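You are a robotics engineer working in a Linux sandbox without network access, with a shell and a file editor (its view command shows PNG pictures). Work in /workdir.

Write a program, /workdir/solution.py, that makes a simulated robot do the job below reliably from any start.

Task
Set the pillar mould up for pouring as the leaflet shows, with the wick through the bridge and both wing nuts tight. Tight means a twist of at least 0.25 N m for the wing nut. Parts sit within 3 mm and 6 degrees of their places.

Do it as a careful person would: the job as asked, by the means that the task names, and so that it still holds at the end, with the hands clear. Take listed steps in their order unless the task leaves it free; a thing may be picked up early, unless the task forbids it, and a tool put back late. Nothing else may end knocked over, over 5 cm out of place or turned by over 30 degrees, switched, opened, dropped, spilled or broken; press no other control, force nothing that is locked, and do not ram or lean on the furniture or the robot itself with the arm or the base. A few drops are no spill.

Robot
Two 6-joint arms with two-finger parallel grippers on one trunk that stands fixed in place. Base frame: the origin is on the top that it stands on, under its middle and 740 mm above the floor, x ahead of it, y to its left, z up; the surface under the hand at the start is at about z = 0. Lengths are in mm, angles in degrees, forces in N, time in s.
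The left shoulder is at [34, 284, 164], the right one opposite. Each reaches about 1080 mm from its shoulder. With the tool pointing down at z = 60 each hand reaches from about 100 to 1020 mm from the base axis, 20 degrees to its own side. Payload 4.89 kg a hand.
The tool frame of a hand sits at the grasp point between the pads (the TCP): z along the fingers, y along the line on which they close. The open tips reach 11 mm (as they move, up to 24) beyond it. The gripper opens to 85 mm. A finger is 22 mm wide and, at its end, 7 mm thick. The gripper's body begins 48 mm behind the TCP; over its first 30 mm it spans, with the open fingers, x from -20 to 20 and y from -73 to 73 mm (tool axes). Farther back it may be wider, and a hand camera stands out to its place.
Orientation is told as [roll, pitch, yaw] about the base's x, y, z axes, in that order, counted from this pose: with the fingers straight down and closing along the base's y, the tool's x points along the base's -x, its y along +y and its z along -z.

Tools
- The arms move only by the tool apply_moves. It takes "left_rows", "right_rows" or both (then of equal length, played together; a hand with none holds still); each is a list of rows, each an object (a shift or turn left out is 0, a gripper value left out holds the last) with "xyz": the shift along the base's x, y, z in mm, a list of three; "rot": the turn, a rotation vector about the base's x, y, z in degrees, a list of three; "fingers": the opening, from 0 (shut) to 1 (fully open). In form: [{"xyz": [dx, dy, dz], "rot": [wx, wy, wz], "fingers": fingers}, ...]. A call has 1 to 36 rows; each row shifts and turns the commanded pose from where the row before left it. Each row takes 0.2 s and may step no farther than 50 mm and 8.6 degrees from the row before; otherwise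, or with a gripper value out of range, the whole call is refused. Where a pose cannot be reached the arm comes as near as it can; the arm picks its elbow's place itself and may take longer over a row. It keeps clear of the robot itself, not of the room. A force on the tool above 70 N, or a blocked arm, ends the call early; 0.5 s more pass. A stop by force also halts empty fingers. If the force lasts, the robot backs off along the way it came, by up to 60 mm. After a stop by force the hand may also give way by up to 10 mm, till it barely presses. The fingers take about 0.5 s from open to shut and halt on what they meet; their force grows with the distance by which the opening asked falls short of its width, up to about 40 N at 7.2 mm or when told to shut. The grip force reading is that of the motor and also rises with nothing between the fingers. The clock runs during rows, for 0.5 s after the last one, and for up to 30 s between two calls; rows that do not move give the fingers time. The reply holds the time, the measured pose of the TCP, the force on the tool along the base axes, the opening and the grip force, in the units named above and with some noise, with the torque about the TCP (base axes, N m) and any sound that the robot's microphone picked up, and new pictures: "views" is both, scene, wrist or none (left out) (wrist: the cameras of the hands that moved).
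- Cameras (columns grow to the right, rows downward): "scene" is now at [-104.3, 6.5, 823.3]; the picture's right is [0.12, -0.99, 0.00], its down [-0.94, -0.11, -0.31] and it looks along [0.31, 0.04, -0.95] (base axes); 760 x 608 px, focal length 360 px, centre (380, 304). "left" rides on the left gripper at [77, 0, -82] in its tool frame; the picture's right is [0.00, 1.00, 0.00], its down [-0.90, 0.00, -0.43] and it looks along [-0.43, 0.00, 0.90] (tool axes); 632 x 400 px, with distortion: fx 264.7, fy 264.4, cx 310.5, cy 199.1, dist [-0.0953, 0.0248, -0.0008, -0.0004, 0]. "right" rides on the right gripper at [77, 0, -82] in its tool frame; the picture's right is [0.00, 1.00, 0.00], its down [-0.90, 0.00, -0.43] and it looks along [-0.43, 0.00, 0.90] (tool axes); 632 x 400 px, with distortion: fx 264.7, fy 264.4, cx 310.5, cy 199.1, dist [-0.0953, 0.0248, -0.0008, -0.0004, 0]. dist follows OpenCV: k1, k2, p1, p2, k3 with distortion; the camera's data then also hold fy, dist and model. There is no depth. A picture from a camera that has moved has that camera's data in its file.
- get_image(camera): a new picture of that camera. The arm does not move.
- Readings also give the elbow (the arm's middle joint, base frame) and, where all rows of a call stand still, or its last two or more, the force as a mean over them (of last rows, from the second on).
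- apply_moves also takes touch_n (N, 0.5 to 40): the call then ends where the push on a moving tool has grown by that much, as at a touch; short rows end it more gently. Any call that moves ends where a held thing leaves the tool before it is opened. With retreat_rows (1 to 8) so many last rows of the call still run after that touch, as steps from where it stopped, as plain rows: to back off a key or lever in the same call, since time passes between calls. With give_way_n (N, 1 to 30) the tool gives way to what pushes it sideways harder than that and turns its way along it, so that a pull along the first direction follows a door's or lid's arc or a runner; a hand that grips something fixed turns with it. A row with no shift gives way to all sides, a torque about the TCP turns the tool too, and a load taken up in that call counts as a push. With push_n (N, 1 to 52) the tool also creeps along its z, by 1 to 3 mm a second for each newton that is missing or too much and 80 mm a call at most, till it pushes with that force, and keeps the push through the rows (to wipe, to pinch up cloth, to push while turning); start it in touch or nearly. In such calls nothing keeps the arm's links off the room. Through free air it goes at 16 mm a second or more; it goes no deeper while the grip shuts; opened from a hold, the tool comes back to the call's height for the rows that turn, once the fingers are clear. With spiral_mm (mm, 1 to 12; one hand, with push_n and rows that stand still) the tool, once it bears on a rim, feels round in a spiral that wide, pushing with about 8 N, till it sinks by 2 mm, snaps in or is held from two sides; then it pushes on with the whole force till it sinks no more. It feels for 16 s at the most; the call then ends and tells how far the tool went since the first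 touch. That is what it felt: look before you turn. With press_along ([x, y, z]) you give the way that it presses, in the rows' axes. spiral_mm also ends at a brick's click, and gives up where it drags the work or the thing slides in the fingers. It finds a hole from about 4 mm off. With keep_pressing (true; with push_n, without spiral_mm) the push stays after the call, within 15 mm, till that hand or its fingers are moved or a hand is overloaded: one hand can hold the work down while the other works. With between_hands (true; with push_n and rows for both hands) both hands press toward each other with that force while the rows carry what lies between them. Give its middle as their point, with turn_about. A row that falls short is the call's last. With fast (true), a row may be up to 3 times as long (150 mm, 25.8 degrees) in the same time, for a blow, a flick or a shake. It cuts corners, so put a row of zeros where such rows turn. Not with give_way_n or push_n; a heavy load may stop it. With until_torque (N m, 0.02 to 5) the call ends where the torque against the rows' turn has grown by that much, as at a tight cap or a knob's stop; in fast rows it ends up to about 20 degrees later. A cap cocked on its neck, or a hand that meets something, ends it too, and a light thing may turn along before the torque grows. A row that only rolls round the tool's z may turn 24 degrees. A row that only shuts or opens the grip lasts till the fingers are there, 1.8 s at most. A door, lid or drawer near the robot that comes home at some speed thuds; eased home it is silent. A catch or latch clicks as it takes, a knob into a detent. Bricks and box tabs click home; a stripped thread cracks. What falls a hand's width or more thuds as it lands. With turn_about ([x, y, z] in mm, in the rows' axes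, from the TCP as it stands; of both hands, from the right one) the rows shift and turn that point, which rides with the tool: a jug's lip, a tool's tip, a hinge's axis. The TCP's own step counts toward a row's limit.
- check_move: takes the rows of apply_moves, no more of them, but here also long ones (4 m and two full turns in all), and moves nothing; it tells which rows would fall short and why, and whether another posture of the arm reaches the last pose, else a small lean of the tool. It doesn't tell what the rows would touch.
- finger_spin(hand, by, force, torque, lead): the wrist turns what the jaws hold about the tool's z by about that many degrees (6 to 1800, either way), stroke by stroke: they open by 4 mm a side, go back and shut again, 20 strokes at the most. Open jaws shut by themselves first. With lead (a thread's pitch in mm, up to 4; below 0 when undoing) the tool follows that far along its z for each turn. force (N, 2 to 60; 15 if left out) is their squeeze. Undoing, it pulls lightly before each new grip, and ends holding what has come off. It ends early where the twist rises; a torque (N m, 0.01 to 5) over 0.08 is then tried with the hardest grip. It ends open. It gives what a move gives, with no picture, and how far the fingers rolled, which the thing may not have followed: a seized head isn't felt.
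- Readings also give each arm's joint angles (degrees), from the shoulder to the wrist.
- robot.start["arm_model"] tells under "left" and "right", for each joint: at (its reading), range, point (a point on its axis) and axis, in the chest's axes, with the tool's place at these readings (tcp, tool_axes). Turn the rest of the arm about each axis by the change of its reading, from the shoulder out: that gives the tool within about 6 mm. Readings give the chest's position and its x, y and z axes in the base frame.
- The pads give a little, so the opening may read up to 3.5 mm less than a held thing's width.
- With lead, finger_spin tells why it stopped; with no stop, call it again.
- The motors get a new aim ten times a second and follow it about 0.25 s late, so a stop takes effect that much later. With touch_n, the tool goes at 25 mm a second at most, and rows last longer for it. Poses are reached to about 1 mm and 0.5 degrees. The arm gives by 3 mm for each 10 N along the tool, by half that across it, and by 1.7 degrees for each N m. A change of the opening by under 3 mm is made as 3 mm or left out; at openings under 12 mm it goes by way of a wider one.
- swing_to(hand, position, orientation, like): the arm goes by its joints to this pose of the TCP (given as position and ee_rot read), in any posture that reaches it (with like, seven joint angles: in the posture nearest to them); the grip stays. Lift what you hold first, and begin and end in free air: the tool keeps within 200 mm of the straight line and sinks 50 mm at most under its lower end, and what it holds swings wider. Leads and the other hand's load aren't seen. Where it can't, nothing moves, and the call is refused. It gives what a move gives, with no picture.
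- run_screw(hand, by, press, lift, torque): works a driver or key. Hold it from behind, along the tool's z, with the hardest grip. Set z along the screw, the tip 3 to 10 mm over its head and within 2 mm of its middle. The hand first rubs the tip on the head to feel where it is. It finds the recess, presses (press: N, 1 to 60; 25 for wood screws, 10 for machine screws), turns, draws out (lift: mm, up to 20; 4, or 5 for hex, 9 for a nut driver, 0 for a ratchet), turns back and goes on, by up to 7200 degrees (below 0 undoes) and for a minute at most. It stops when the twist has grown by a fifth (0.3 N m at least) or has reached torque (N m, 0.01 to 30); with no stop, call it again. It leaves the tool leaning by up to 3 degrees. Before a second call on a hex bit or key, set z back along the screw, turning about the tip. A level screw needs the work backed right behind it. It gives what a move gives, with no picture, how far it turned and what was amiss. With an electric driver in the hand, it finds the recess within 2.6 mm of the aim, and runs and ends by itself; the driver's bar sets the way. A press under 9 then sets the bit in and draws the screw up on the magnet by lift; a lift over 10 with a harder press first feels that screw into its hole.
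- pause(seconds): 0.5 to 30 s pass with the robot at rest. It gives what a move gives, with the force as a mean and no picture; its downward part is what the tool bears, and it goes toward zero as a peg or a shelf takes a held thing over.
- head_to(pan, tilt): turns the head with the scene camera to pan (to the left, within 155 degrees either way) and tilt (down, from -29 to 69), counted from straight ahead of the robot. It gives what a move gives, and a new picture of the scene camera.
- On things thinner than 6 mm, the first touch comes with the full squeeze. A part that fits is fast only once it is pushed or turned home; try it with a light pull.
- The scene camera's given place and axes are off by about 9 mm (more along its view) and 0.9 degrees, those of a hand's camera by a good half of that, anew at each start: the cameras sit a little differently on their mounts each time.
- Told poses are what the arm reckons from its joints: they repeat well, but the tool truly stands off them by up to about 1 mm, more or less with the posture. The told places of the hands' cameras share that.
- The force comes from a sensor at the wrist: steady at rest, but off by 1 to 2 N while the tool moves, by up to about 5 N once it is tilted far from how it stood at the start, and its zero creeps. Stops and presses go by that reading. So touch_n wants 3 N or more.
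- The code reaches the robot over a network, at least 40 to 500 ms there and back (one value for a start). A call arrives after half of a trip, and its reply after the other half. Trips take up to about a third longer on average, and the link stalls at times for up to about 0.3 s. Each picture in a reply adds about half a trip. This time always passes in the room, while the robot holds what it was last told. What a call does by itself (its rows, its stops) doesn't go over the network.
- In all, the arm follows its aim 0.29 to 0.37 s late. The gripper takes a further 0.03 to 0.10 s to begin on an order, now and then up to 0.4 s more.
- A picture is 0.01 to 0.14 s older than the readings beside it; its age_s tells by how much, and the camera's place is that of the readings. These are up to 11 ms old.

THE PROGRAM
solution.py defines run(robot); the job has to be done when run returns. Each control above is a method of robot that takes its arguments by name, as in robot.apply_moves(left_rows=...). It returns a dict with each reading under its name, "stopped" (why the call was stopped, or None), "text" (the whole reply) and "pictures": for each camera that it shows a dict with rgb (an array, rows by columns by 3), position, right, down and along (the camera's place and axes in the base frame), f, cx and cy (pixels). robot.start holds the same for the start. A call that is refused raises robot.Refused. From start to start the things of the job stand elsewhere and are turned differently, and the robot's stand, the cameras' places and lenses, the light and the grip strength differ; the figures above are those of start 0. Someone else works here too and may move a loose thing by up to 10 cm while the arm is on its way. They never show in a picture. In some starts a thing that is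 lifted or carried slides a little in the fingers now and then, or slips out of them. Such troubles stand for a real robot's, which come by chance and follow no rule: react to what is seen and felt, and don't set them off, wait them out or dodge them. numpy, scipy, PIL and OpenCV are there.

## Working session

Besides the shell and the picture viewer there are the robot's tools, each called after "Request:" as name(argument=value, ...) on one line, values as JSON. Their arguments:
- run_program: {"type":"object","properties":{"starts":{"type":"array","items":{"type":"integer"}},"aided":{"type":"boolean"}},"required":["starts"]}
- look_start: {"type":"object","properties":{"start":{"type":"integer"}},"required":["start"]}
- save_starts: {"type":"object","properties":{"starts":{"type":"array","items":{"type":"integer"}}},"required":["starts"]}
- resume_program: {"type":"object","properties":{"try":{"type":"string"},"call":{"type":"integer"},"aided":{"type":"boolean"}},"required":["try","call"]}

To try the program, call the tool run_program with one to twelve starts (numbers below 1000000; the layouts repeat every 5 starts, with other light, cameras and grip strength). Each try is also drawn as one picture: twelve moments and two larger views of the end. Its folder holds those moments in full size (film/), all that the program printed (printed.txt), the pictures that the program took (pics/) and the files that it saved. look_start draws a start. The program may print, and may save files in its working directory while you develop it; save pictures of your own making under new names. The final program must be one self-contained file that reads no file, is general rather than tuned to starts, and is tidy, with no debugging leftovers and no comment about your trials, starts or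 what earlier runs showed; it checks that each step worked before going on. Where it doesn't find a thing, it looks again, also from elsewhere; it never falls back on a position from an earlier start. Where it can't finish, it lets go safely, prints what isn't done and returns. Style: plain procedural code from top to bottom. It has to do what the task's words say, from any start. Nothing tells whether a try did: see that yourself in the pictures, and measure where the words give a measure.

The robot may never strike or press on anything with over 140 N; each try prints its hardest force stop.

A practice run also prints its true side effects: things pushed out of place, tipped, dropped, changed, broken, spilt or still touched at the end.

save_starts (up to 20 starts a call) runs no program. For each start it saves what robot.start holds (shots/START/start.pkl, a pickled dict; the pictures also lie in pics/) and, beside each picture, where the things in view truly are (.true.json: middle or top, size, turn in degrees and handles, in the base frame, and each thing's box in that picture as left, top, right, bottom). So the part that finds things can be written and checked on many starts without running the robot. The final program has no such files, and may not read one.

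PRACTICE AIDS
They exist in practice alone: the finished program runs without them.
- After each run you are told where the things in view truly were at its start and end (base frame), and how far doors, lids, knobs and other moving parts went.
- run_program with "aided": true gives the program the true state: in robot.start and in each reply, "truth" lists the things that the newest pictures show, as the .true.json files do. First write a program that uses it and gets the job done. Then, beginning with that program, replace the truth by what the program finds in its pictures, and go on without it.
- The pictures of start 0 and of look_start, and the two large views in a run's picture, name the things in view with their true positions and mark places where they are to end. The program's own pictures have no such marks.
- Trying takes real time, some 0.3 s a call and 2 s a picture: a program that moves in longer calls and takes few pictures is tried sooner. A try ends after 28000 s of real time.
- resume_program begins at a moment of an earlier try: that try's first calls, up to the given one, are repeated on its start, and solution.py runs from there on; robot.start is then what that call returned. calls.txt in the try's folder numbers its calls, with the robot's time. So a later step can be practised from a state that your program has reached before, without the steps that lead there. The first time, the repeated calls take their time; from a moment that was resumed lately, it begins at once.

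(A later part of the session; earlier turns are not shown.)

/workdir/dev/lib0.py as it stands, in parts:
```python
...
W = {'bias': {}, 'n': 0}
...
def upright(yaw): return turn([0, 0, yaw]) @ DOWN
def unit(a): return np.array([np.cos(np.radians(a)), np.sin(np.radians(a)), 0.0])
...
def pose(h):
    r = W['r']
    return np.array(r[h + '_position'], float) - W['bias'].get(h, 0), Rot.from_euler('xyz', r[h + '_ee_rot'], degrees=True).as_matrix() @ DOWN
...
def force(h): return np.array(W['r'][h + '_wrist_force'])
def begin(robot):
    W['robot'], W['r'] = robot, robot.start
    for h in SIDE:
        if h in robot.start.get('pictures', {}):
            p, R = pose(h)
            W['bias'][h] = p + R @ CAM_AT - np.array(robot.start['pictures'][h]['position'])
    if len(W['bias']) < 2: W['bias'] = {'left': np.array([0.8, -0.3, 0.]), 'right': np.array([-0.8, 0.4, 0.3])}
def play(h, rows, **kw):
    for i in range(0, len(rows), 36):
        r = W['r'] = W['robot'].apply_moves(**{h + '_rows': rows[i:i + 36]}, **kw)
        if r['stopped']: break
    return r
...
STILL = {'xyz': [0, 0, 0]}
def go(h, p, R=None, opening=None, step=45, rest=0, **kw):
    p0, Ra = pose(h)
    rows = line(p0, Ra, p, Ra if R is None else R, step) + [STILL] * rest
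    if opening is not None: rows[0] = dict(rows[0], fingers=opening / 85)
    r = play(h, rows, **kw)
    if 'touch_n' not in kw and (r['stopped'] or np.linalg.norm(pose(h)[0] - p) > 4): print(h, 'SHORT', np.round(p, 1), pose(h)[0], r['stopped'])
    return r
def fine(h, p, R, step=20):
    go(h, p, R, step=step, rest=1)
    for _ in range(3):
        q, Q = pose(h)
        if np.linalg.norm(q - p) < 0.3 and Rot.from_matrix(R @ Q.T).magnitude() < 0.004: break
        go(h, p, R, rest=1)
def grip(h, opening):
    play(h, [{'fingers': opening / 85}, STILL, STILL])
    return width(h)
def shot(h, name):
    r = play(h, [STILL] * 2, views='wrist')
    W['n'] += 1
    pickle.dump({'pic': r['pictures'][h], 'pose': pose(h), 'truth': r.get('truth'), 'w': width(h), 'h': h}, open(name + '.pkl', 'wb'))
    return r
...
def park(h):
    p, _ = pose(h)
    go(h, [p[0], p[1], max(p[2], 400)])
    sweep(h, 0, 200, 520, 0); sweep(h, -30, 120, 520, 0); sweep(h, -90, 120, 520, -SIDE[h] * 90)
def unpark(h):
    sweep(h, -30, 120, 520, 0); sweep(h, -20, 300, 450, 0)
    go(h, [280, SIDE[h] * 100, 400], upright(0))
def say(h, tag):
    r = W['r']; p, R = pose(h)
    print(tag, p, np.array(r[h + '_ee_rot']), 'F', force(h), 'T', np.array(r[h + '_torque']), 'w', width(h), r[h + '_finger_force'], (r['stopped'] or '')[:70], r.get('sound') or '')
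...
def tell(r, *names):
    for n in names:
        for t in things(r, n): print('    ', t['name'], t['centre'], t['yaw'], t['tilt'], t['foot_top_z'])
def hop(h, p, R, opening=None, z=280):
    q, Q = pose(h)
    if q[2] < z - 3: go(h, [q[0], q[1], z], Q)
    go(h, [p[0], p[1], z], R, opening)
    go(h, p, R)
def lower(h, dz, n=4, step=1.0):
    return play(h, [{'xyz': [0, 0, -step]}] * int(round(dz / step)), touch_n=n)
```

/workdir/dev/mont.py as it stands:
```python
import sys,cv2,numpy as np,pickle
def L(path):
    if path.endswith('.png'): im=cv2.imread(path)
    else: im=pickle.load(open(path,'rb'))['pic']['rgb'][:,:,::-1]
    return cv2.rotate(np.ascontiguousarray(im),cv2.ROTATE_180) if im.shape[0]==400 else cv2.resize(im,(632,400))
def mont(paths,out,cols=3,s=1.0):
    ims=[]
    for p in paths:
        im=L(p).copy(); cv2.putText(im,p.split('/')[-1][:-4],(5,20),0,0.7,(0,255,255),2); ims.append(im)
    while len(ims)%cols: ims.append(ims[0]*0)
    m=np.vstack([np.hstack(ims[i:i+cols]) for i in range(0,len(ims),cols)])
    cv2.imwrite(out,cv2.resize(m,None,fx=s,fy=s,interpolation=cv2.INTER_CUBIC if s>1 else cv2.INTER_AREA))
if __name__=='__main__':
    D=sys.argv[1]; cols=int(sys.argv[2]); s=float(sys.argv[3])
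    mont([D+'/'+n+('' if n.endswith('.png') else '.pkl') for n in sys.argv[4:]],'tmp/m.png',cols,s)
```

Request:
resume_program(try="011_start0", call=84, aided=true)

```text
start 0: the program ran to its end; ended at 266 s after 94 calls; force stops 0; side effects: none; picture: runs/012_start0/film.png
truly, at the start (base frame, mm): mould stand middle [188.0, 30.0, 71.0], turned -85.0 degrees; pink mould seal middle [113.0, 287.0, 23.0], turned -86.0 degrees; long wick middle [119.0, 203.0, 66.0], turned -86.0 degrees; mould shell middle [208.0, 300.0, 57.0], turned -86.0 degrees; mould shell middle [215.0, 212.0, 57.0], turned -86.0 degrees; orange clamp band middle [103.0, -167.0, 20.0], turned -83.0 degrees; blue pouring collar middle [113.0, -259.0, 23.0], turned -83.0 degrees; wick bridge middle [193.0, -203.0, 24.0], turned -83.0 degrees; wing nut middle [32.0, -182.0, 22.0], turned -83.0 degrees; wing nut middle [41.0, -261.0, 22.0], turned -83.0 degrees; pillar mould leaflet middle [441.0, 61.0, 133.0], turned -101.0 degrees
truly, at the end (base frame, mm): mould stand middle [188.0, 30.0, 71.0], turned -85.0 degrees; pink mould seal middle [188.0, 30.0, 25.0], turned -134.0 degrees; long wick middle [188.0, 30.0, 85.0], turned -122.0 degrees; mould shell middle [174.0, 29.0, 62.0], turned 94.0 degrees; mould shell middle [202.0, 31.0, 62.0], turned -86.0 degrees; orange clamp band middle [103.0, -167.0, 20.0], turned -83.0 degrees; blue pouring collar middle [113.0, -259.0, 23.0], turned -83.0 degrees; wick bridge middle [193.0, -203.0, 24.0], turned -83.0 degrees; wing nut middle [32.0, -182.0, 22.0], turned -83.0 degrees; wing nut middle [41.0, -261.0, 22.0], turned -83.0 degrees; pillar mould leaflet middle [441.0, 61.0, 133.0], turned -101.0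 degrees; shell board middle [167.0, 253.0, 7.0], turned -86.0 degrees; collar board middle [116.0, -212.0, 11.0], turned -83.0 degrees
, 31.0, 62.0] -88.0 0 [17.0, 107.0]
     long wick [187.0, 30.0, 85.0] -122.0 0 [31.0, 138.0]
     mould stand [188.0, 30.0, 71.0] -85.0 0 [0.0, 142.0]
grip [216.4 299.8 117.8] [-0.2  0.3 93.6] F [ 0.3 -0.1  0.6] T [ 0.    0.05 -0.02] w 6.0 39.0  
up [216.  300.5 149.1] [ 0.3 -0.2 94.1] F [ 0.1  0.  -0.7] T [0.01 0.02 0.  ] w 6.0 38.2  
     mould shell [206.0, 301.0, 89.0] -86.0 1 [43.0, 134.0]
     mould shell [201.0, 31.0, 62.0] -88.0 0 [17.0, 107.0]
over [162.8  27.3 145.8] [  0.3  -0.1 -85.3] F [ 0.6  0.  -0.3] T [0.   0.07 0.01] w 6.0 38.8  
     mould shell [171.0, 28.0, 85.0] 95.0 1 [40.0, 131.0]
     mould shell [201.0, 31.0, 62.0] -88.0 0 [17.0, 107.0]
beside [162.9  27.6 134.8] [  0.3   0.3 -84.8] F [-0.2 -0.3 -0.2] T [ 0.03 -0.05  0.02] w 6.0 38.5  
in [165.4  27.8 135.4] [  0.2  -0.1 -85.3] F [-0.6  0.  -0.2] T [-0.02  0.07  0.01] w 6.0 38.5  
     mould shell [174.0, 29.0, 75.0] 95.0 1 [30.0, 120.0]
     mould shell [202.0, 31.0, 62.0] -86.0 0 [17.0, 107.0]
     pink mould seal [188.0, 30.0, 25.0] -134.0 0 [14.0, 35.0]
     long wick [187.0, 30.0, 85.0] -121.0 0 [31.0, 138.0]
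     wick bridge [193.0, -203.0, 24.0] -83.0 0 [20.0, 28.0]
down [166.   28.2 122.4] [  0.1  -0.2 -85.3] F [ 0.4 -0.3  0.8] T [0.03 0.1  0.02] w 6.0 38.5 stopped in row 17 (right hand): the force on the tool changed by as mu 
     mould shell [174.0, 29.0, 62.0] 95.0 1 [17.0, 107.0]
     mould shell [202.0, 31.0, 62.0] -86.0 0 [17.0, 107.0]
     pink mould seal [188.0, 30.0, 24.0] -134.0 0 [14.0, 35.0]
     long wick [188.0, 30.0, 84.0] -121.0 0 [31.0, 138.0]
push [166.5  28.3 122.3] [  0.1  -0.2 -85.3] F [-1.4 -5.  18.5] T [-0.08  0.14  0.02] w 6.0 38.4  
     mould shell [174.0, 29.0, 62.0] 95.0 0 [17.0, 107.0]
     mould shell [202.0, 31.0, 62.0] -86.0 0 [17.0, 107.0]
     pink mould seal [188.0, 30.0, 25.0] -134.0 0 [14.0, 35.0]
     long wick [187.0, 30.0, 84.0] -121.0 0 [31.0, 138.0]
9.9 9.9 9.9 9.9 9.9 9.9 9.9 9.9 open [166.5  28.3 122.6] [  0.1  -0.1 -85.3] F [ 0.3 -0.2  1.2] T [0.05 0.01 0.01] w 9.9 0.0  
     mould shell [174.0, 29.0, 62.0] 94.0 0 [17.0, 107.0]
     mould shell [202.0, 31.0, 62.0] -86.0 0 [17.0, 107.0]
     long wick [188.0, 30.0, 84.0] -121.0 0 [31.0, 138.0]
right SHORT [166.5  28.3 137.6] [165.6  28.3 130.5] None
     mould shell [174.0, 29.0, 62.0] 94.0 0 [17.0, 107.0]
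     mould shell [202.0, 31.0, 62.0] -86.0 0 [17.0, 107.0]
     long wick [188.0, 30.0, 85.0] -122.0 0 [31.0, 138.0]
     mould stand [188.0, 30.0, 71.0] -85.0 0 [0.0, 142.0]
```

```bash
cd /workdir; grep -v "bridge" runs/012_start0/printed.txt | cut -c1-200 | head -28; tail -2 runs/012_start0/calls.txt; python dev/mont.py runs/012_start0 3 1 sh0a sh0b sh0d sh0f sh0i sh0k sh1f sh1g sh1k shx0 shx1 shx2
```

```text
grip [222.4 213.1 117.5] [ 0.2 -0.1 94. ] F [0.3 0.  0.5] T [0.07 0.01 0.01] w 6.0 38.9  
up [223.1 212.5 149.9] [-0.3 -0.1 94. ] F [ 0.5 -0.1 -1.1] T [0.02 0.07 0.  ] w 6.0 38.2  
     mould shell [208.0, 300.0, 57.0] -86.0 0 [12.0, 102.0]
     mould shell [214.0, 212.0, 90.0] -89.0 0 [44.0, 135.0]
over [212.5  32.3 146.2] [ 0.1  0.  95.1] F [ 0.  -0.3 -0.5] T [ 0.04 -0.01  0.  ] w 6.0 38.6  
     mould shell [208.0, 300.0, 57.0] -86.0 0 [12.0, 102.0]
     mould shell [204.0, 31.0, 86.0] -88.0 0 [41.0, 131.0]
beside [212.6  32.2 135.2] [ 0.1  0.  95.1] F [ 0.5  0.  -0.4] T [-0.02  0.06  0.01] w 6.0 38.4  
in [209.7  32.  134.6] [ 0.1  0.  94.6] F [ 0.9 -0.2 -0.6] T [0.01 0.04 0.04] w 6.0 39.3  
     mould shell [208.0, 300.0, 57.0] -86.0 0 [12.0, 102.0]
     mould shell [201.0, 31.0, 74.0] -88.0 0 [29.0, 119.0]
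     pink mould seal [187.0, 30.0, 25.0] -134.0 0 [14.0, 35.0]
     long wick [187.0, 30.0, 85.0] -122.0 0 [31.0, 138.0]
down [209.9  31.8 122.3] [ 0.1 -0.1 94.6] F [0.5 0.1 0.6] T [-0.03  0.04  0.03] w 6.0 38.4 stopped in row 15 (right hand): the force on the tool changed by as mu 
     mould shell [208.0, 300.0, 57.0] -86.0 0 [12.0, 102.0]
     mould shell [201.0, 31.0, 62.0] -88.0 0 [17.0, 107.0]
     pink mould seal [187.0, 30.0, 24.0] -134.0 0 [14.0, 35.0]
     long wick [187.0, 30.0, 84.0] -122.0 0 [31.0, 138.0]
push [210.7  32.5 122.2] [-0.2  0.1 94.6] F [ 0.4 -4.6 20.8] T [-0.16  0.1   0.03] w 6.0 38.9  
     mould shell [208.0, 300.0, 57.0] -86.0 0 [12.0, 102.0]
     mould shell [201.0, 31.0, 62.0] -88.0 1 [17.0, 108.0]
     pink mould seal [187.0, 30.0, 25.0] -134.0 1 [14.0, 36.0]
     long wick [188.0, 31.0, 85.0] -122.0 1 [31.0, 138.0]
9.9 9.9 9.9 9.9 9.9 9.9 9.9 9.9 open [210.9  32.4 122.1] [-0.1  0.  94.6] F [ 0.1 -0.2  0.6] T [-0.03  0.02  0.03] w 9.9 0.1  
     mould shell [208.0, 300.0, 57.0] -86.0 0 [12.0, 102.0]
     mould shell [201.0, 31.0, 62.0] -88.0 0 [17.0, 107.0]
     long wick [187.0, 30.0, 84.0] -122.0 0 [31.0, 138.0]
right SHORT [210.9  32.4 137.1] [209.3  32.6 129.8] None
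177 264.3 s apply_moves
178 265.5 s apply_moves
```

View /workdir/tmp/m.png

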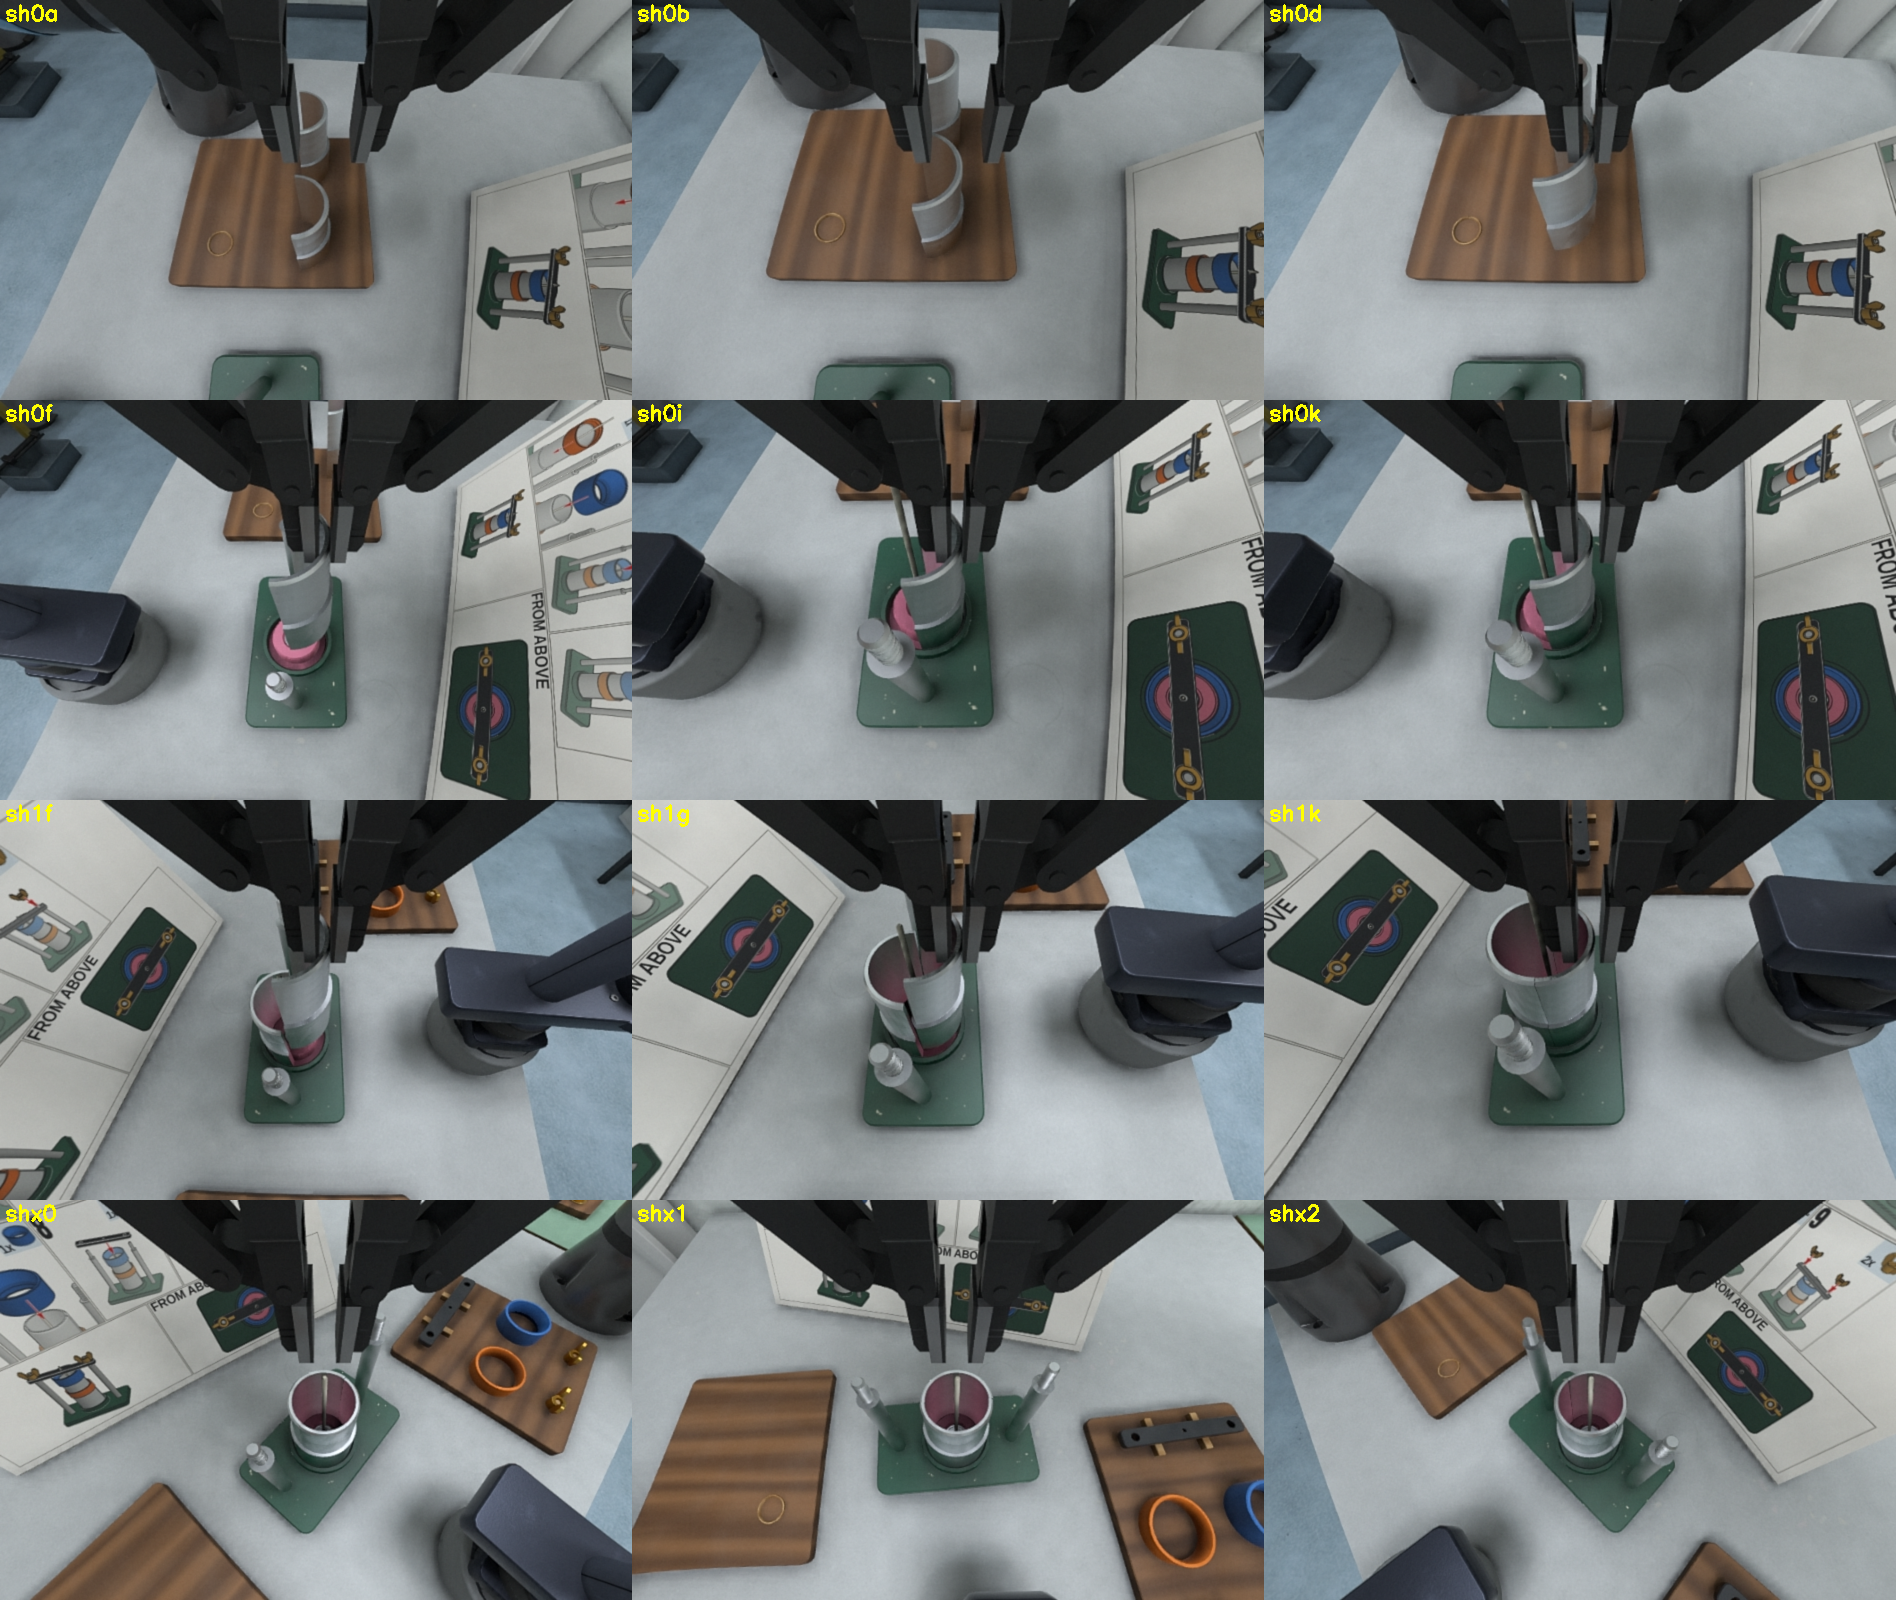

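```bash
cd /workdir; python dev/mont.py runs/004_start0 2 1.5 Rn0 Rn1 Rb0 Rb3 Rb5 Rb7
```

```text
(no output)
```

View /workdir/tmp/m.png

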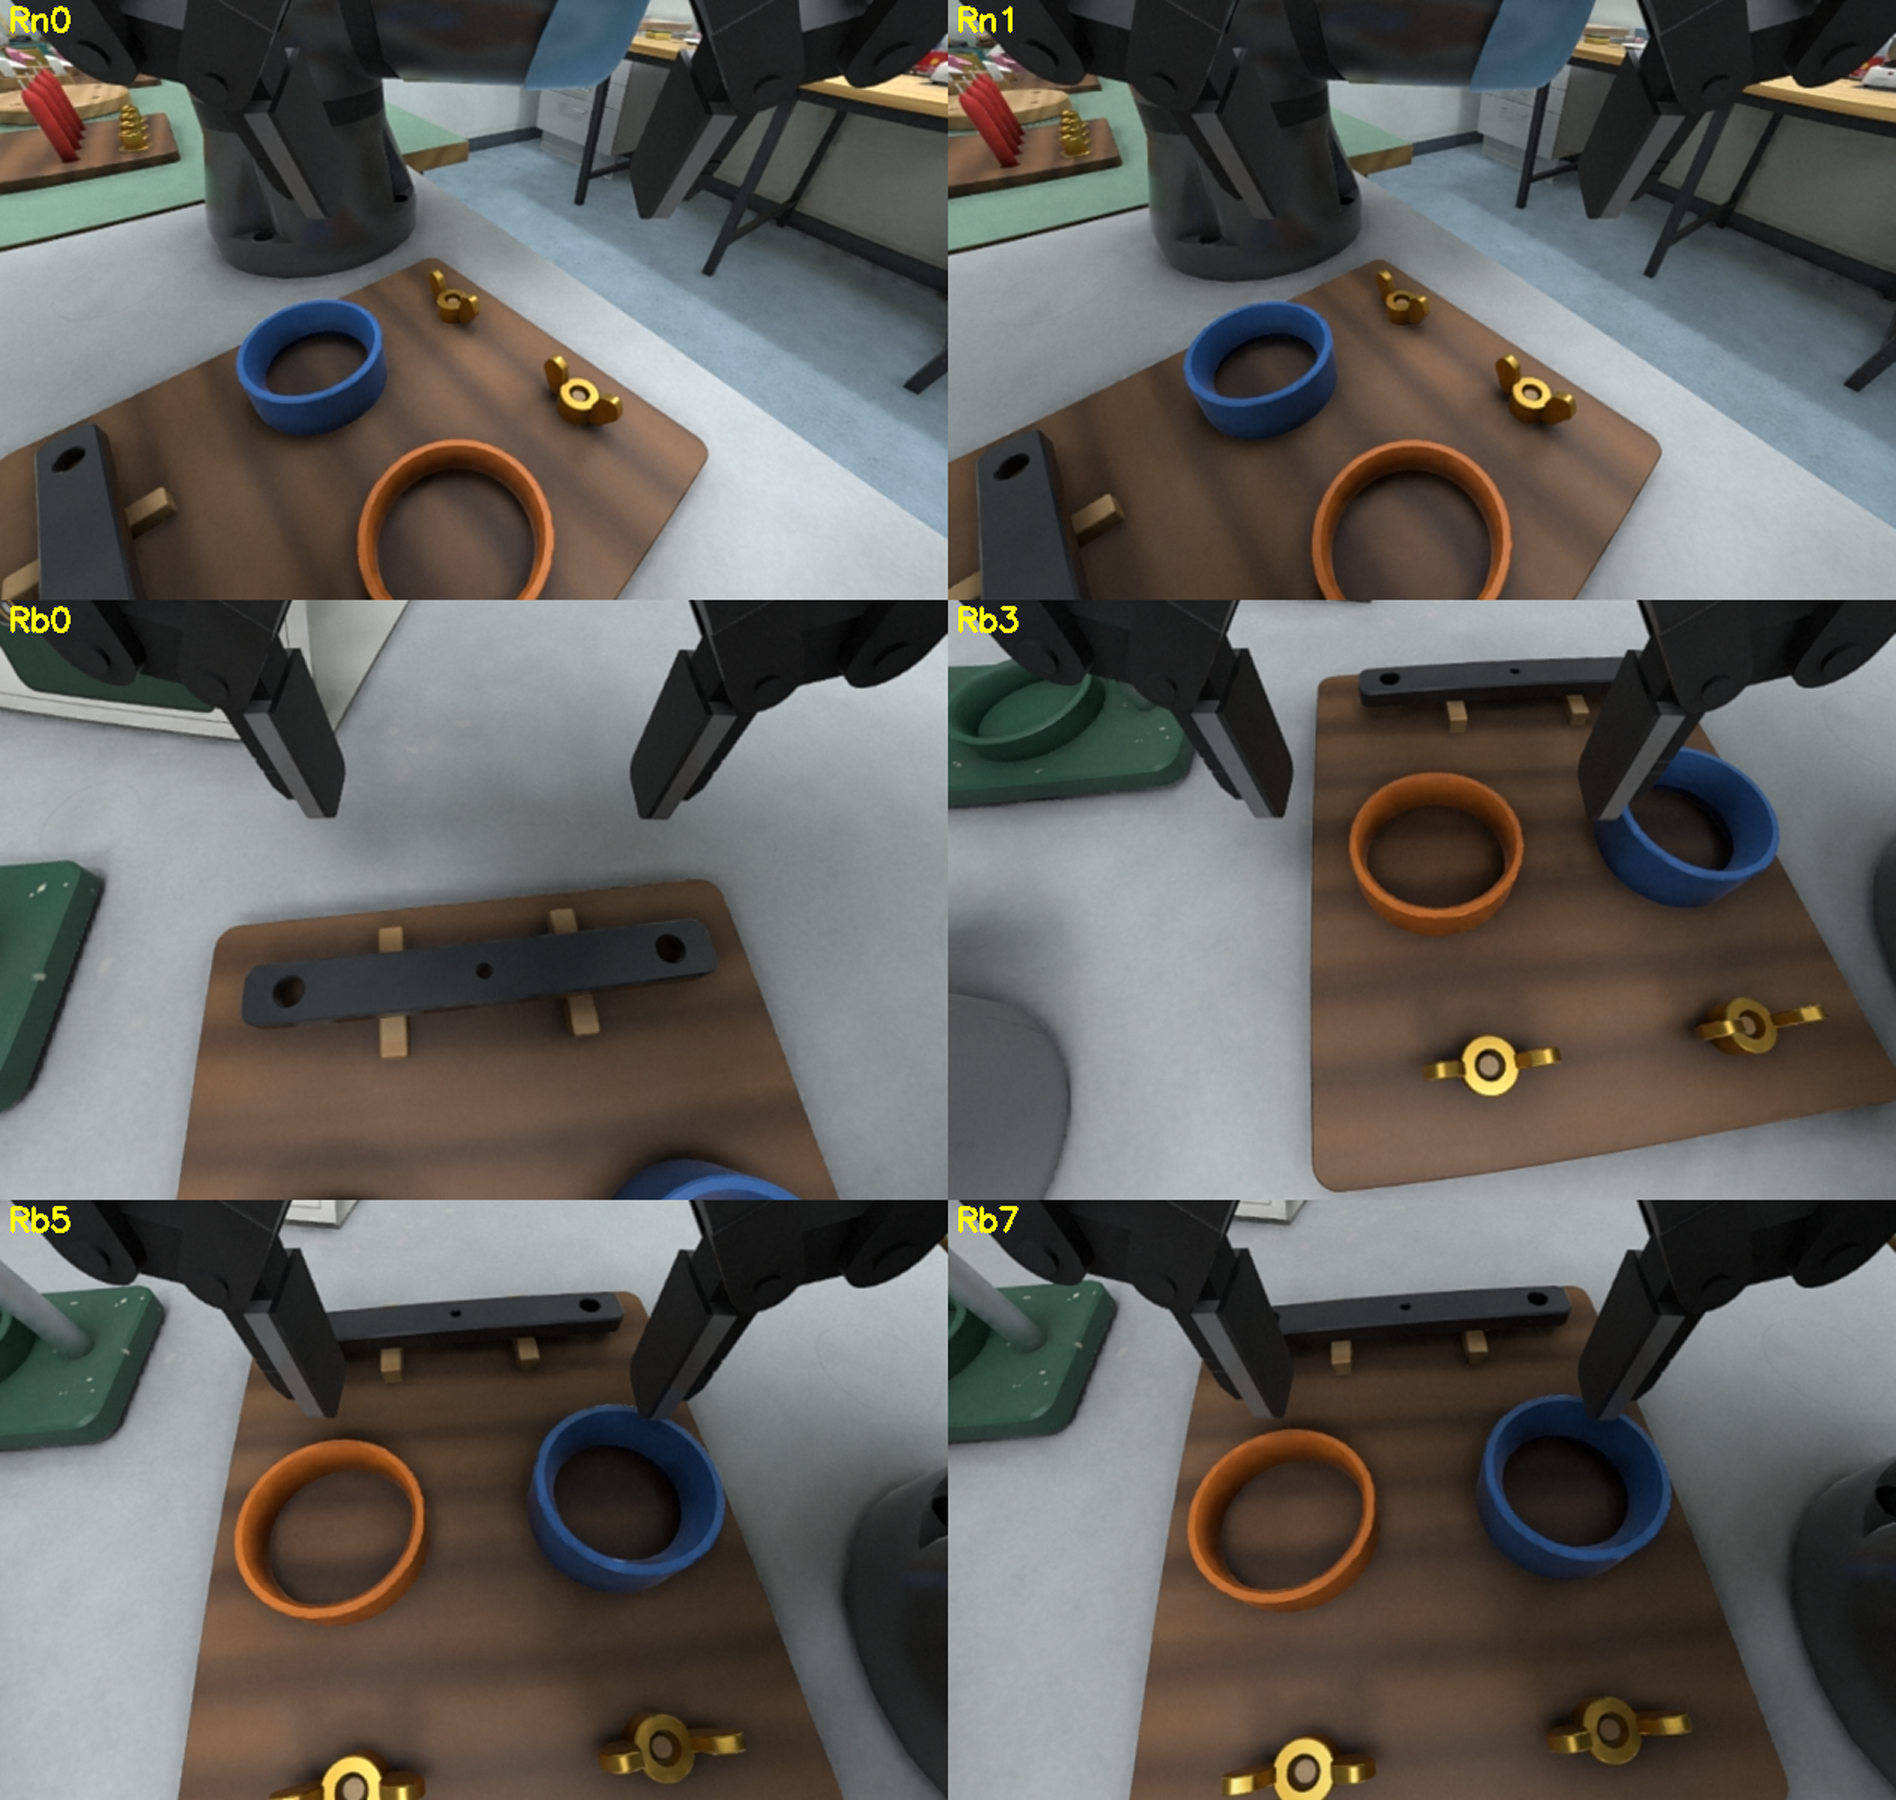

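```bash
cd /workdir; cat > dev/a3.py <<'EOF'

def run(robot):
    begin(robot)
    C = np.array([187.6, 30.1, 0]); sy = -85
    go('right', C + [0, 0, 300], upright(0)); go('right', [280, -100, 400], upright(0), 85)
    park('right'); unpark('left')
    h = 'left'
    go(h, [250, 20, 300], upright(-45))
    for i, (d, yaw) in enumerate([((50, -50, 230), -45), ((-20, -60, 200), -90), ((20, 0, 200), 0), ((10, -70, 200), 0), ((20, 30, 200), 45), ((60, -20, 290), 0)]):
        go(h, C + d, upright(yaw)); shot(h, f'cal{i}')
    for i, (p, yaw) in enumerate([((200, -200, 280), -45), ((130, -260, 280), -90)]):
        go(h, p, upright(yaw)); r = shot(h, f'ov{i}')
    for name, s, zg, zo, dz in (('band', (103., -167, 0), 36, 136, 36), ('collar', (113., -259, 0), 37, 137, 22)):
        s = np.array(s); R = upright(-95)
        hop(h, s + [0, 0, 150], R, 75); shot(h, name + '0')
        go(h, s + [0, 0, 80], R); shot(h, name + '1')
        fine(h, s + [0, 0, zg], R); shot(h, name + '2')
        grip(h, 53); say(h, 'grip')
        go(h, s + [0, 0, 70], R, step=15); r = shot(h, name + '3'); say(h, 'up'); tell(r, name)
        R = upright(sy)
        hop(h, C + [0, 0, 220], R); shot(h, name + '4')
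        go(h, C + [0, 0, 170], R, step=25); shot(h, name + '5')
        fine(h, C + [0, 0, zo], R); r = shot(h, name + '6'); say(h, 'over'); tell(r, name)
        lower(h, dz); say(h, 'down')
        if not W['r']['stopped']: lower(h, 30); say(h, 'down')
        r = shot(h, name + '7'); tell(r, name, 'mould shell')
        r = play(h, [STILL] * 15, push_n=25); say(h, 'push'); tell(shot(h, name + '8'), name)
        grip(h, 72); say(h, 'open')
        go(h, C + [0, 0, 200], R, step=25); r = shot(h, name + '9'); tell(r, name, 'stand', 'long')
    name = 'bridge'; s = np.array([193., -203, 0]); R = upright(-83)
    hop(h, s + [0, 0, 150], R, 40); shot(h, name + '0')
    go(h, s + [0, 0, 80], R); shot(h, name + '1')
    fine(h, s + [0, 0, 45.5], R); shot(h, name + '2')
    grip(h, 0); say(h, 'grip')
    go(h, s + [0, 0, 75], R, step=15); r = shot(h, name + '3'); say(h, 'up'); tell(r, name)
    R = upright(sy)
    hop(h, C + [0, 0, 220], R); shot(h, name + '4')
    fine(h, C + [0, 0, 172], R); r = shot(h, name + '5'); say(h, 'over'); tell(r, name)
    lower(h, 30); say(h, 'down'); r = shot(h, name + '6'); tell(r, name, 'long')
EOF
cat dev/lib0.py dev/a3.py > solution.py
```

```text
(no output)
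```

Request:
resume_program(try="012_start0", call=178, aided=true)

```text
start 0: the program ran to its end; ended at 453 s after 115 calls; force stops 0; side effects: mould bridge is still touched; picture: runs/013_start0/film.png
truly, at the start (base frame, mm): mould stand middle [188.0, 30.0, 71.0], turned -85.0 degrees; pink mould seal middle [113.0, 287.0, 23.0], turned -86.0 degrees; long wick middle [119.0, 203.0, 66.0], turned -86.0 degrees; mould shell middle [208.0, 300.0, 57.0], turned -86.0 degrees; mould shell middle [215.0, 212.0, 57.0], turned -86.0 degrees; orange clamp band middle [103.0, -167.0, 20.0], turned -83.0 degrees; blue pouring collar middle [113.0, -259.0, 23.0], turned -83.0 degrees; wick bridge middle [193.0, -203.0, 24.0], turned -83.0 degrees; wing nut middle [32.0, -182.0, 22.0], turned -83.0 degrees; wing nut middle [41.0, -261.0, 22.0], turned -83.0 degrees; pillar mould leaflet middle [441.0, 61.0, 133.0], turned -101.0 degrees
truly, at the end (base frame, mm): mould stand middle [188.0, 30.0, 71.0], turned -85.0 degrees; mould shell middle [175.0, 29.0, 62.0], turned 94.0 degrees; mould shell middle [202.0, 31.0, 62.0], turned -86.0 degrees; orange clamp band middle [189.0, 30.0, 69.0], turned -72.0 degrees; blue pouring collar middle [189.0, 30.0, 110.0], turned -72.0 degrees; wick bridge middle [188.0, 31.0, 144.0], turned -85.0 degrees; wing nut middle [32.0, -182.0, 22.0], turned -83.0 degrees; wing nut middle [41.0, -261.0, 22.0], turned -83.0 degrees; pillar mould leaflet middle [441.0, 61.0, 133.0], turned -101.0 degrees; shell board middle [167.0, 253.0, 7.0], turned -86.0 degrees; collar board middle [116.0, -212.0, 11.0], turned -83.0 degrees
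 None
     orange clamp band [188.0, 29.0, 69.0] -71.0 0 [61.0, 77.0]
     mould stand [188.0, 30.0, 71.0] -85.0 0 [0.0, 142.0]
     long wick [188.0, 29.0, 85.0] -121.0 0 [31.0, 138.0]
grip [ 113.5 -259.2   36.8] [ -0.2   0.  -94.9] F [-0.3  0.   0.5] T [-0.03 -0.04  0.  ] w 58.0 19.6  
up [ 112.3 -259.1   70.1] [  0.3   0.  -95.4] F [-0.4  0.4 -0.8] T [-0.06 -0.06  0.  ] w 58.0 19.8  
     blue pouring collar [113.0, -259.0, 56.0] -84.0 0 [45.0, 67.0]
     collar board [116.0, -212.0, 11.0] -83.0 0 [0.0, 21.0]
over [187.6  29.9 136.8] [ -0.2   0.  -84.8] F [-0.2  0.6  0.1] T [-0.08 -0.03 -0.01] w 58.0 20.4  
     blue pouring collar [188.0, 30.0, 123.0] -73.0 0 [111.0, 134.0]
     collar board [116.0, -212.0, 11.0] -83.0 0 [0.0, 21.0]
down [187.9  30.2 124. ] [ -0.2   0.  -84.8] F [-0.4 -0.2  1.2] T [-0.12 -0.08  0.01] w 58.0 20.5 stopped in row 16 (left hand): the force on the tool changed by as muc 
     blue pouring collar [188.0, 30.0, 110.0] -73.0 0 [99.0, 121.0]
     collar board [116.0, -212.0, 11.0] -83.0 0 [0.0, 21.0]
     mould shell [175.0, 29.0, 62.0] 94.0 0 [17.0, 107.0]
     mould shell [202.0, 31.0, 62.0] -86.0 0 [17.0, 107.0]
push [188.1  29.7 123.9] [ -0.3  -0.1 -84.8] F [-3.7  2.3 24.5] T [0.04 0.12 0.01] w 58.0 20.1  
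     blue pouring collar [189.0, 30.0, 110.0] -73.0 0 [99.0, 121.0]
     collar board [116.0, -212.0, 11.0] -83.0 0 [0.0, 21.0]
open [188.1  29.6 124.1] [ -0.2   0.  -84.8] F [-0.5  0.4  0.2] T [-0.05 -0.07  0.01] w 72.4 0.0  
left SHORT [187.6  30.1 200. ] [187.8  30.7 191.3] None
     blue pouring collar [189.0, 30.0, 110.0] -72.0 0 [99.0, 121.0]
     collar board [116.0, -212.0, 11.0] -83.0 0 [0.0, 21.0]
     mould stand [188.0, 30.0, 71.0] -85.0 0 [0.0, 142.0]
     long wick [188.0, 29.0, 85.0] -121.0 0 [31.0, 138.0]
grip [ 193.8 -203.7   45.8] [ -0.3  -0.3 -82.9] F [-0.9  0.4  0.1] T [-0.08 -0.1   0.01] w 18.1 39.6  
up [ 192.6 -202.5   74.8] [  0.2   0.2 -83.4] F [-0.6  1.  -1.1] T [-0.14 -0.07  0.  ] w 18.1 39.5  
     wick bridge [193.0, -201.0, 53.0] -83.0 1 [48.0, 58.0]
over [187.6  30.1 171.8] [  0.1  -0.2 -84.9] F [ 0.2  0.6 -0.5] T [-0.1   0.02  0.  ] w 18.1 39.8  
     wick bridge [188.0, 31.0, 150.0] -85.0 0 [146.0, 154.0]
down [187.2  29.6 165.5] [  0.1  -0.2 -84.9] F [-0.4 -0.5  0.3] T [-0.07  0.01  0.02] w 18.1 40.3 stopped in row 9 (left hand): the force on the tool changed by as much 
     wick bridge [188.0, 31.0, 144.0] -85.0 0 [140.0, 148.0]
     long wick [188.0, 30.0, 85.0] -121.0 0 [31.0, 138.0]
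```

```bash
cd /workdir; grep -v "board" runs/013_start0/printed.txt | cut -c1-200 | head -18; tail -4 runs/013_start0/calls.txt; python dev/mont.py runs/013_start0 3 1 cal0 cal3 band0 band3 band6 band8 collar3 collar6 collar9 bridge3 bridge5 bridge6
```

```text
grip [ 103.4 -167.1   35.6] [  0.3   0.1 -95.3] F [-0.4  0.6  0.3] T [-0.1  -0.03  0.01] w 58.0 22.8  
up [ 103.  -166.6   69.6] [ -0.2   0.  -94.8] F [-0.2  0.9 -0.7] T [-0.13 -0.03 -0.01] w 58.0 22.6  
     orange clamp band [104.0, -167.0, 54.0] -83.0 0 [46.0, 62.0]
over [187.8  30.5 136.3] [ -0.1  -0.1 -85. ] F [-0.5  1.1 -0.1] T [-0.15 -0.08  0.01] w 58.0 22.6  
     orange clamp band [188.0, 30.0, 120.0] -74.0 0 [112.0, 129.0]
down [188.   29.9 100.1] [ -0.1  -0.1 -85. ] F [0.2 0.2 0.6] T [-0.03  0.04  0.01] w 58.0 22.2  
down [187.9  29.7  89.6] [ -0.1  -0.1 -85. ] F [-0.6  0.6  1.4] T [-0.05 -0.06  0.01] w 58.0 22.8 stopped in row 14 (left hand): the force on the tool changed by as muc 
     orange clamp band [189.0, 29.0, 74.0] -74.0 0 [66.0, 82.0]
     mould shell [175.0, 29.0, 62.0] 94.0 0 [17.0, 107.0]
     mould shell [202.0, 31.0, 62.0] -86.0 0 [17.0, 107.0]
push [188.6  28.8  88.8] [  0.2   0.  -84.9] F [-1.3  3.2 24.5] T [0.   0.04 0.  ] w 58.0 23.0  
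     orange clamp band [189.0, 28.0, 73.0] -73.0 0 [65.0, 81.0]
open [188.3  28.9  89.7] [  0.2   0.  -84.9] F [-0.8  0.6  0.1] T [-0.09 -0.1   0.  ] w 72.0 0.1  
left SHORT [187.6  30.1 200. ] [187.5  30.8 190.6] None
     orange clamp band [188.0, 29.0, 69.0] -71.0 0 [61.0, 77.0]
     mould stand [188.0, 30.0, 71.0] -85.0 0 [0.0, 142.0]
     long wick [188.0, 29.0, 85.0] -121.0 0 [31.0, 138.0]
grip [ 113.5 -259.2   36.8] [ -0.2   0.  -94.9] F [-0.3  0.   0.5] T [-0.03 -0.04  0.  ] w 58.0 19.6  
290 447.8 s apply_moves
291 449.0 s apply_moves
292 451.5 s apply_moves
293 452.7 s apply_moves
```

View /workdir/tmp/m.png

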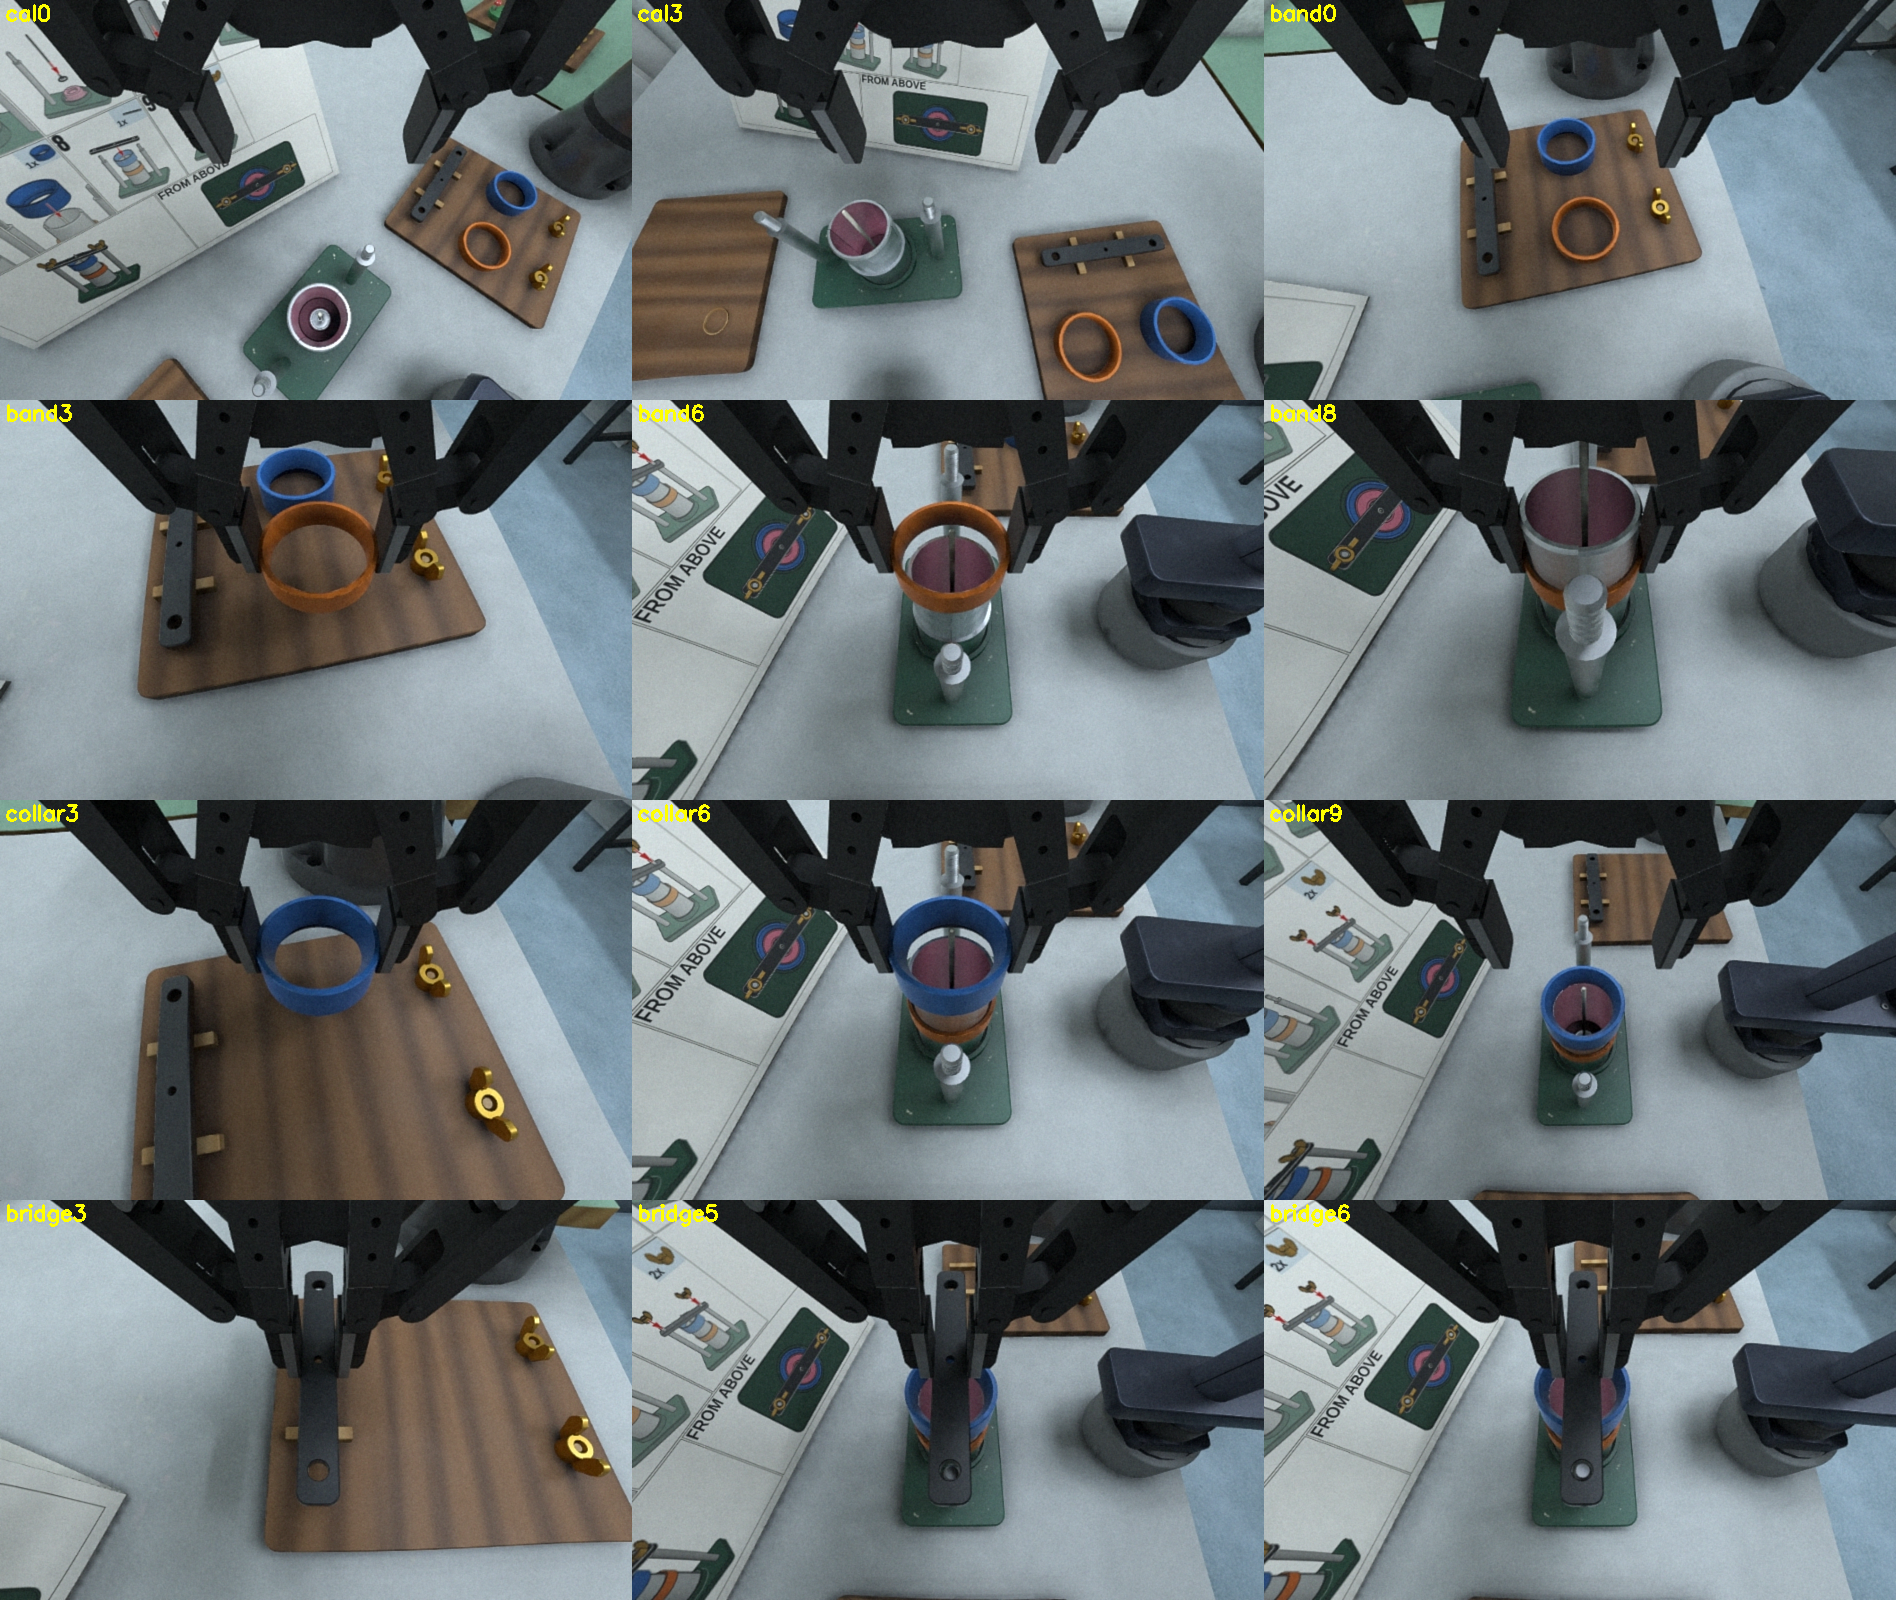

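```bash
cd /workdir; cat > dev/a4.py <<'EOF'

def run(robot):
    begin(robot)
    C = np.array([187.6, 30.1, 0]); sy = -85; h = 'left'; name = 'bridge'
    for i in range(8):
        play(h, [{'xyz': [0, 0, -0.7]}, STILL]); say(h, 'dn')
        if force(h)[2] > 10: break
    lower(h, 30, 8); say(h, 'down'); r = shot(h, name + '7'); tell(r, name, 'long', 'stand')
    if pose(h)[0][2] > 149:
        lower(h, 30, 8); say(h, 'down'); r = shot(h, name + '7'); tell(r, name, 'long', 'stand')
    grip(h, 35)
    go(h, C + [0, 0, 200], step=25); r = shot(h, name + '9'); tell(r, name, 'stand', 'long')
    name = 'nut'; s = np.array([32., -182, 0]); R = upright(-83)
    print(W['robot'].check_move(left_rows=[{'xyz': [0, 0, 80]}, {'xyz': (s + [0, 0, 280] - C - [0, 0, 280]).tolist()}, {'xyz': [0, 0, -242]}])['text'][:300])
    hop(h, s + [0, 0, 150], R, 35); shot(h, name + '0')
    go(h, s + [0, 0, 80], R); shot(h, name + '1')
    fine(h, s + [0, 0, 38.5], R); shot(h, name + '2')
    grip(h, 0); say(h, 'grip')
    go(h, s + [0, 0, 70], R, step=15); r = shot(h, name + '3'); say(h, 'up'); tell(r, 'nut')
    P = C + 56 * unit(sy); R = upright(0)
    go(h, s + [0, 0, 280]); go(h, C + [0, -60, 280], upright(-60))
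    hop(h, P + [0, 0, 220], upright(90)); shot(h, name + '4')
    fine(h, P + [0, 0, 173], upright(90)); r = shot(h, name + '5'); say(h, 'over'); tell(r, 'nut')
    lower(h, 12); say(h, 'down'); r = shot(h, name + '6'); tell(r, 'nut'); print(r['text'])
EOF
cat dev/lib0.py dev/a4.py > solution.py
```

```text
(no output)
```

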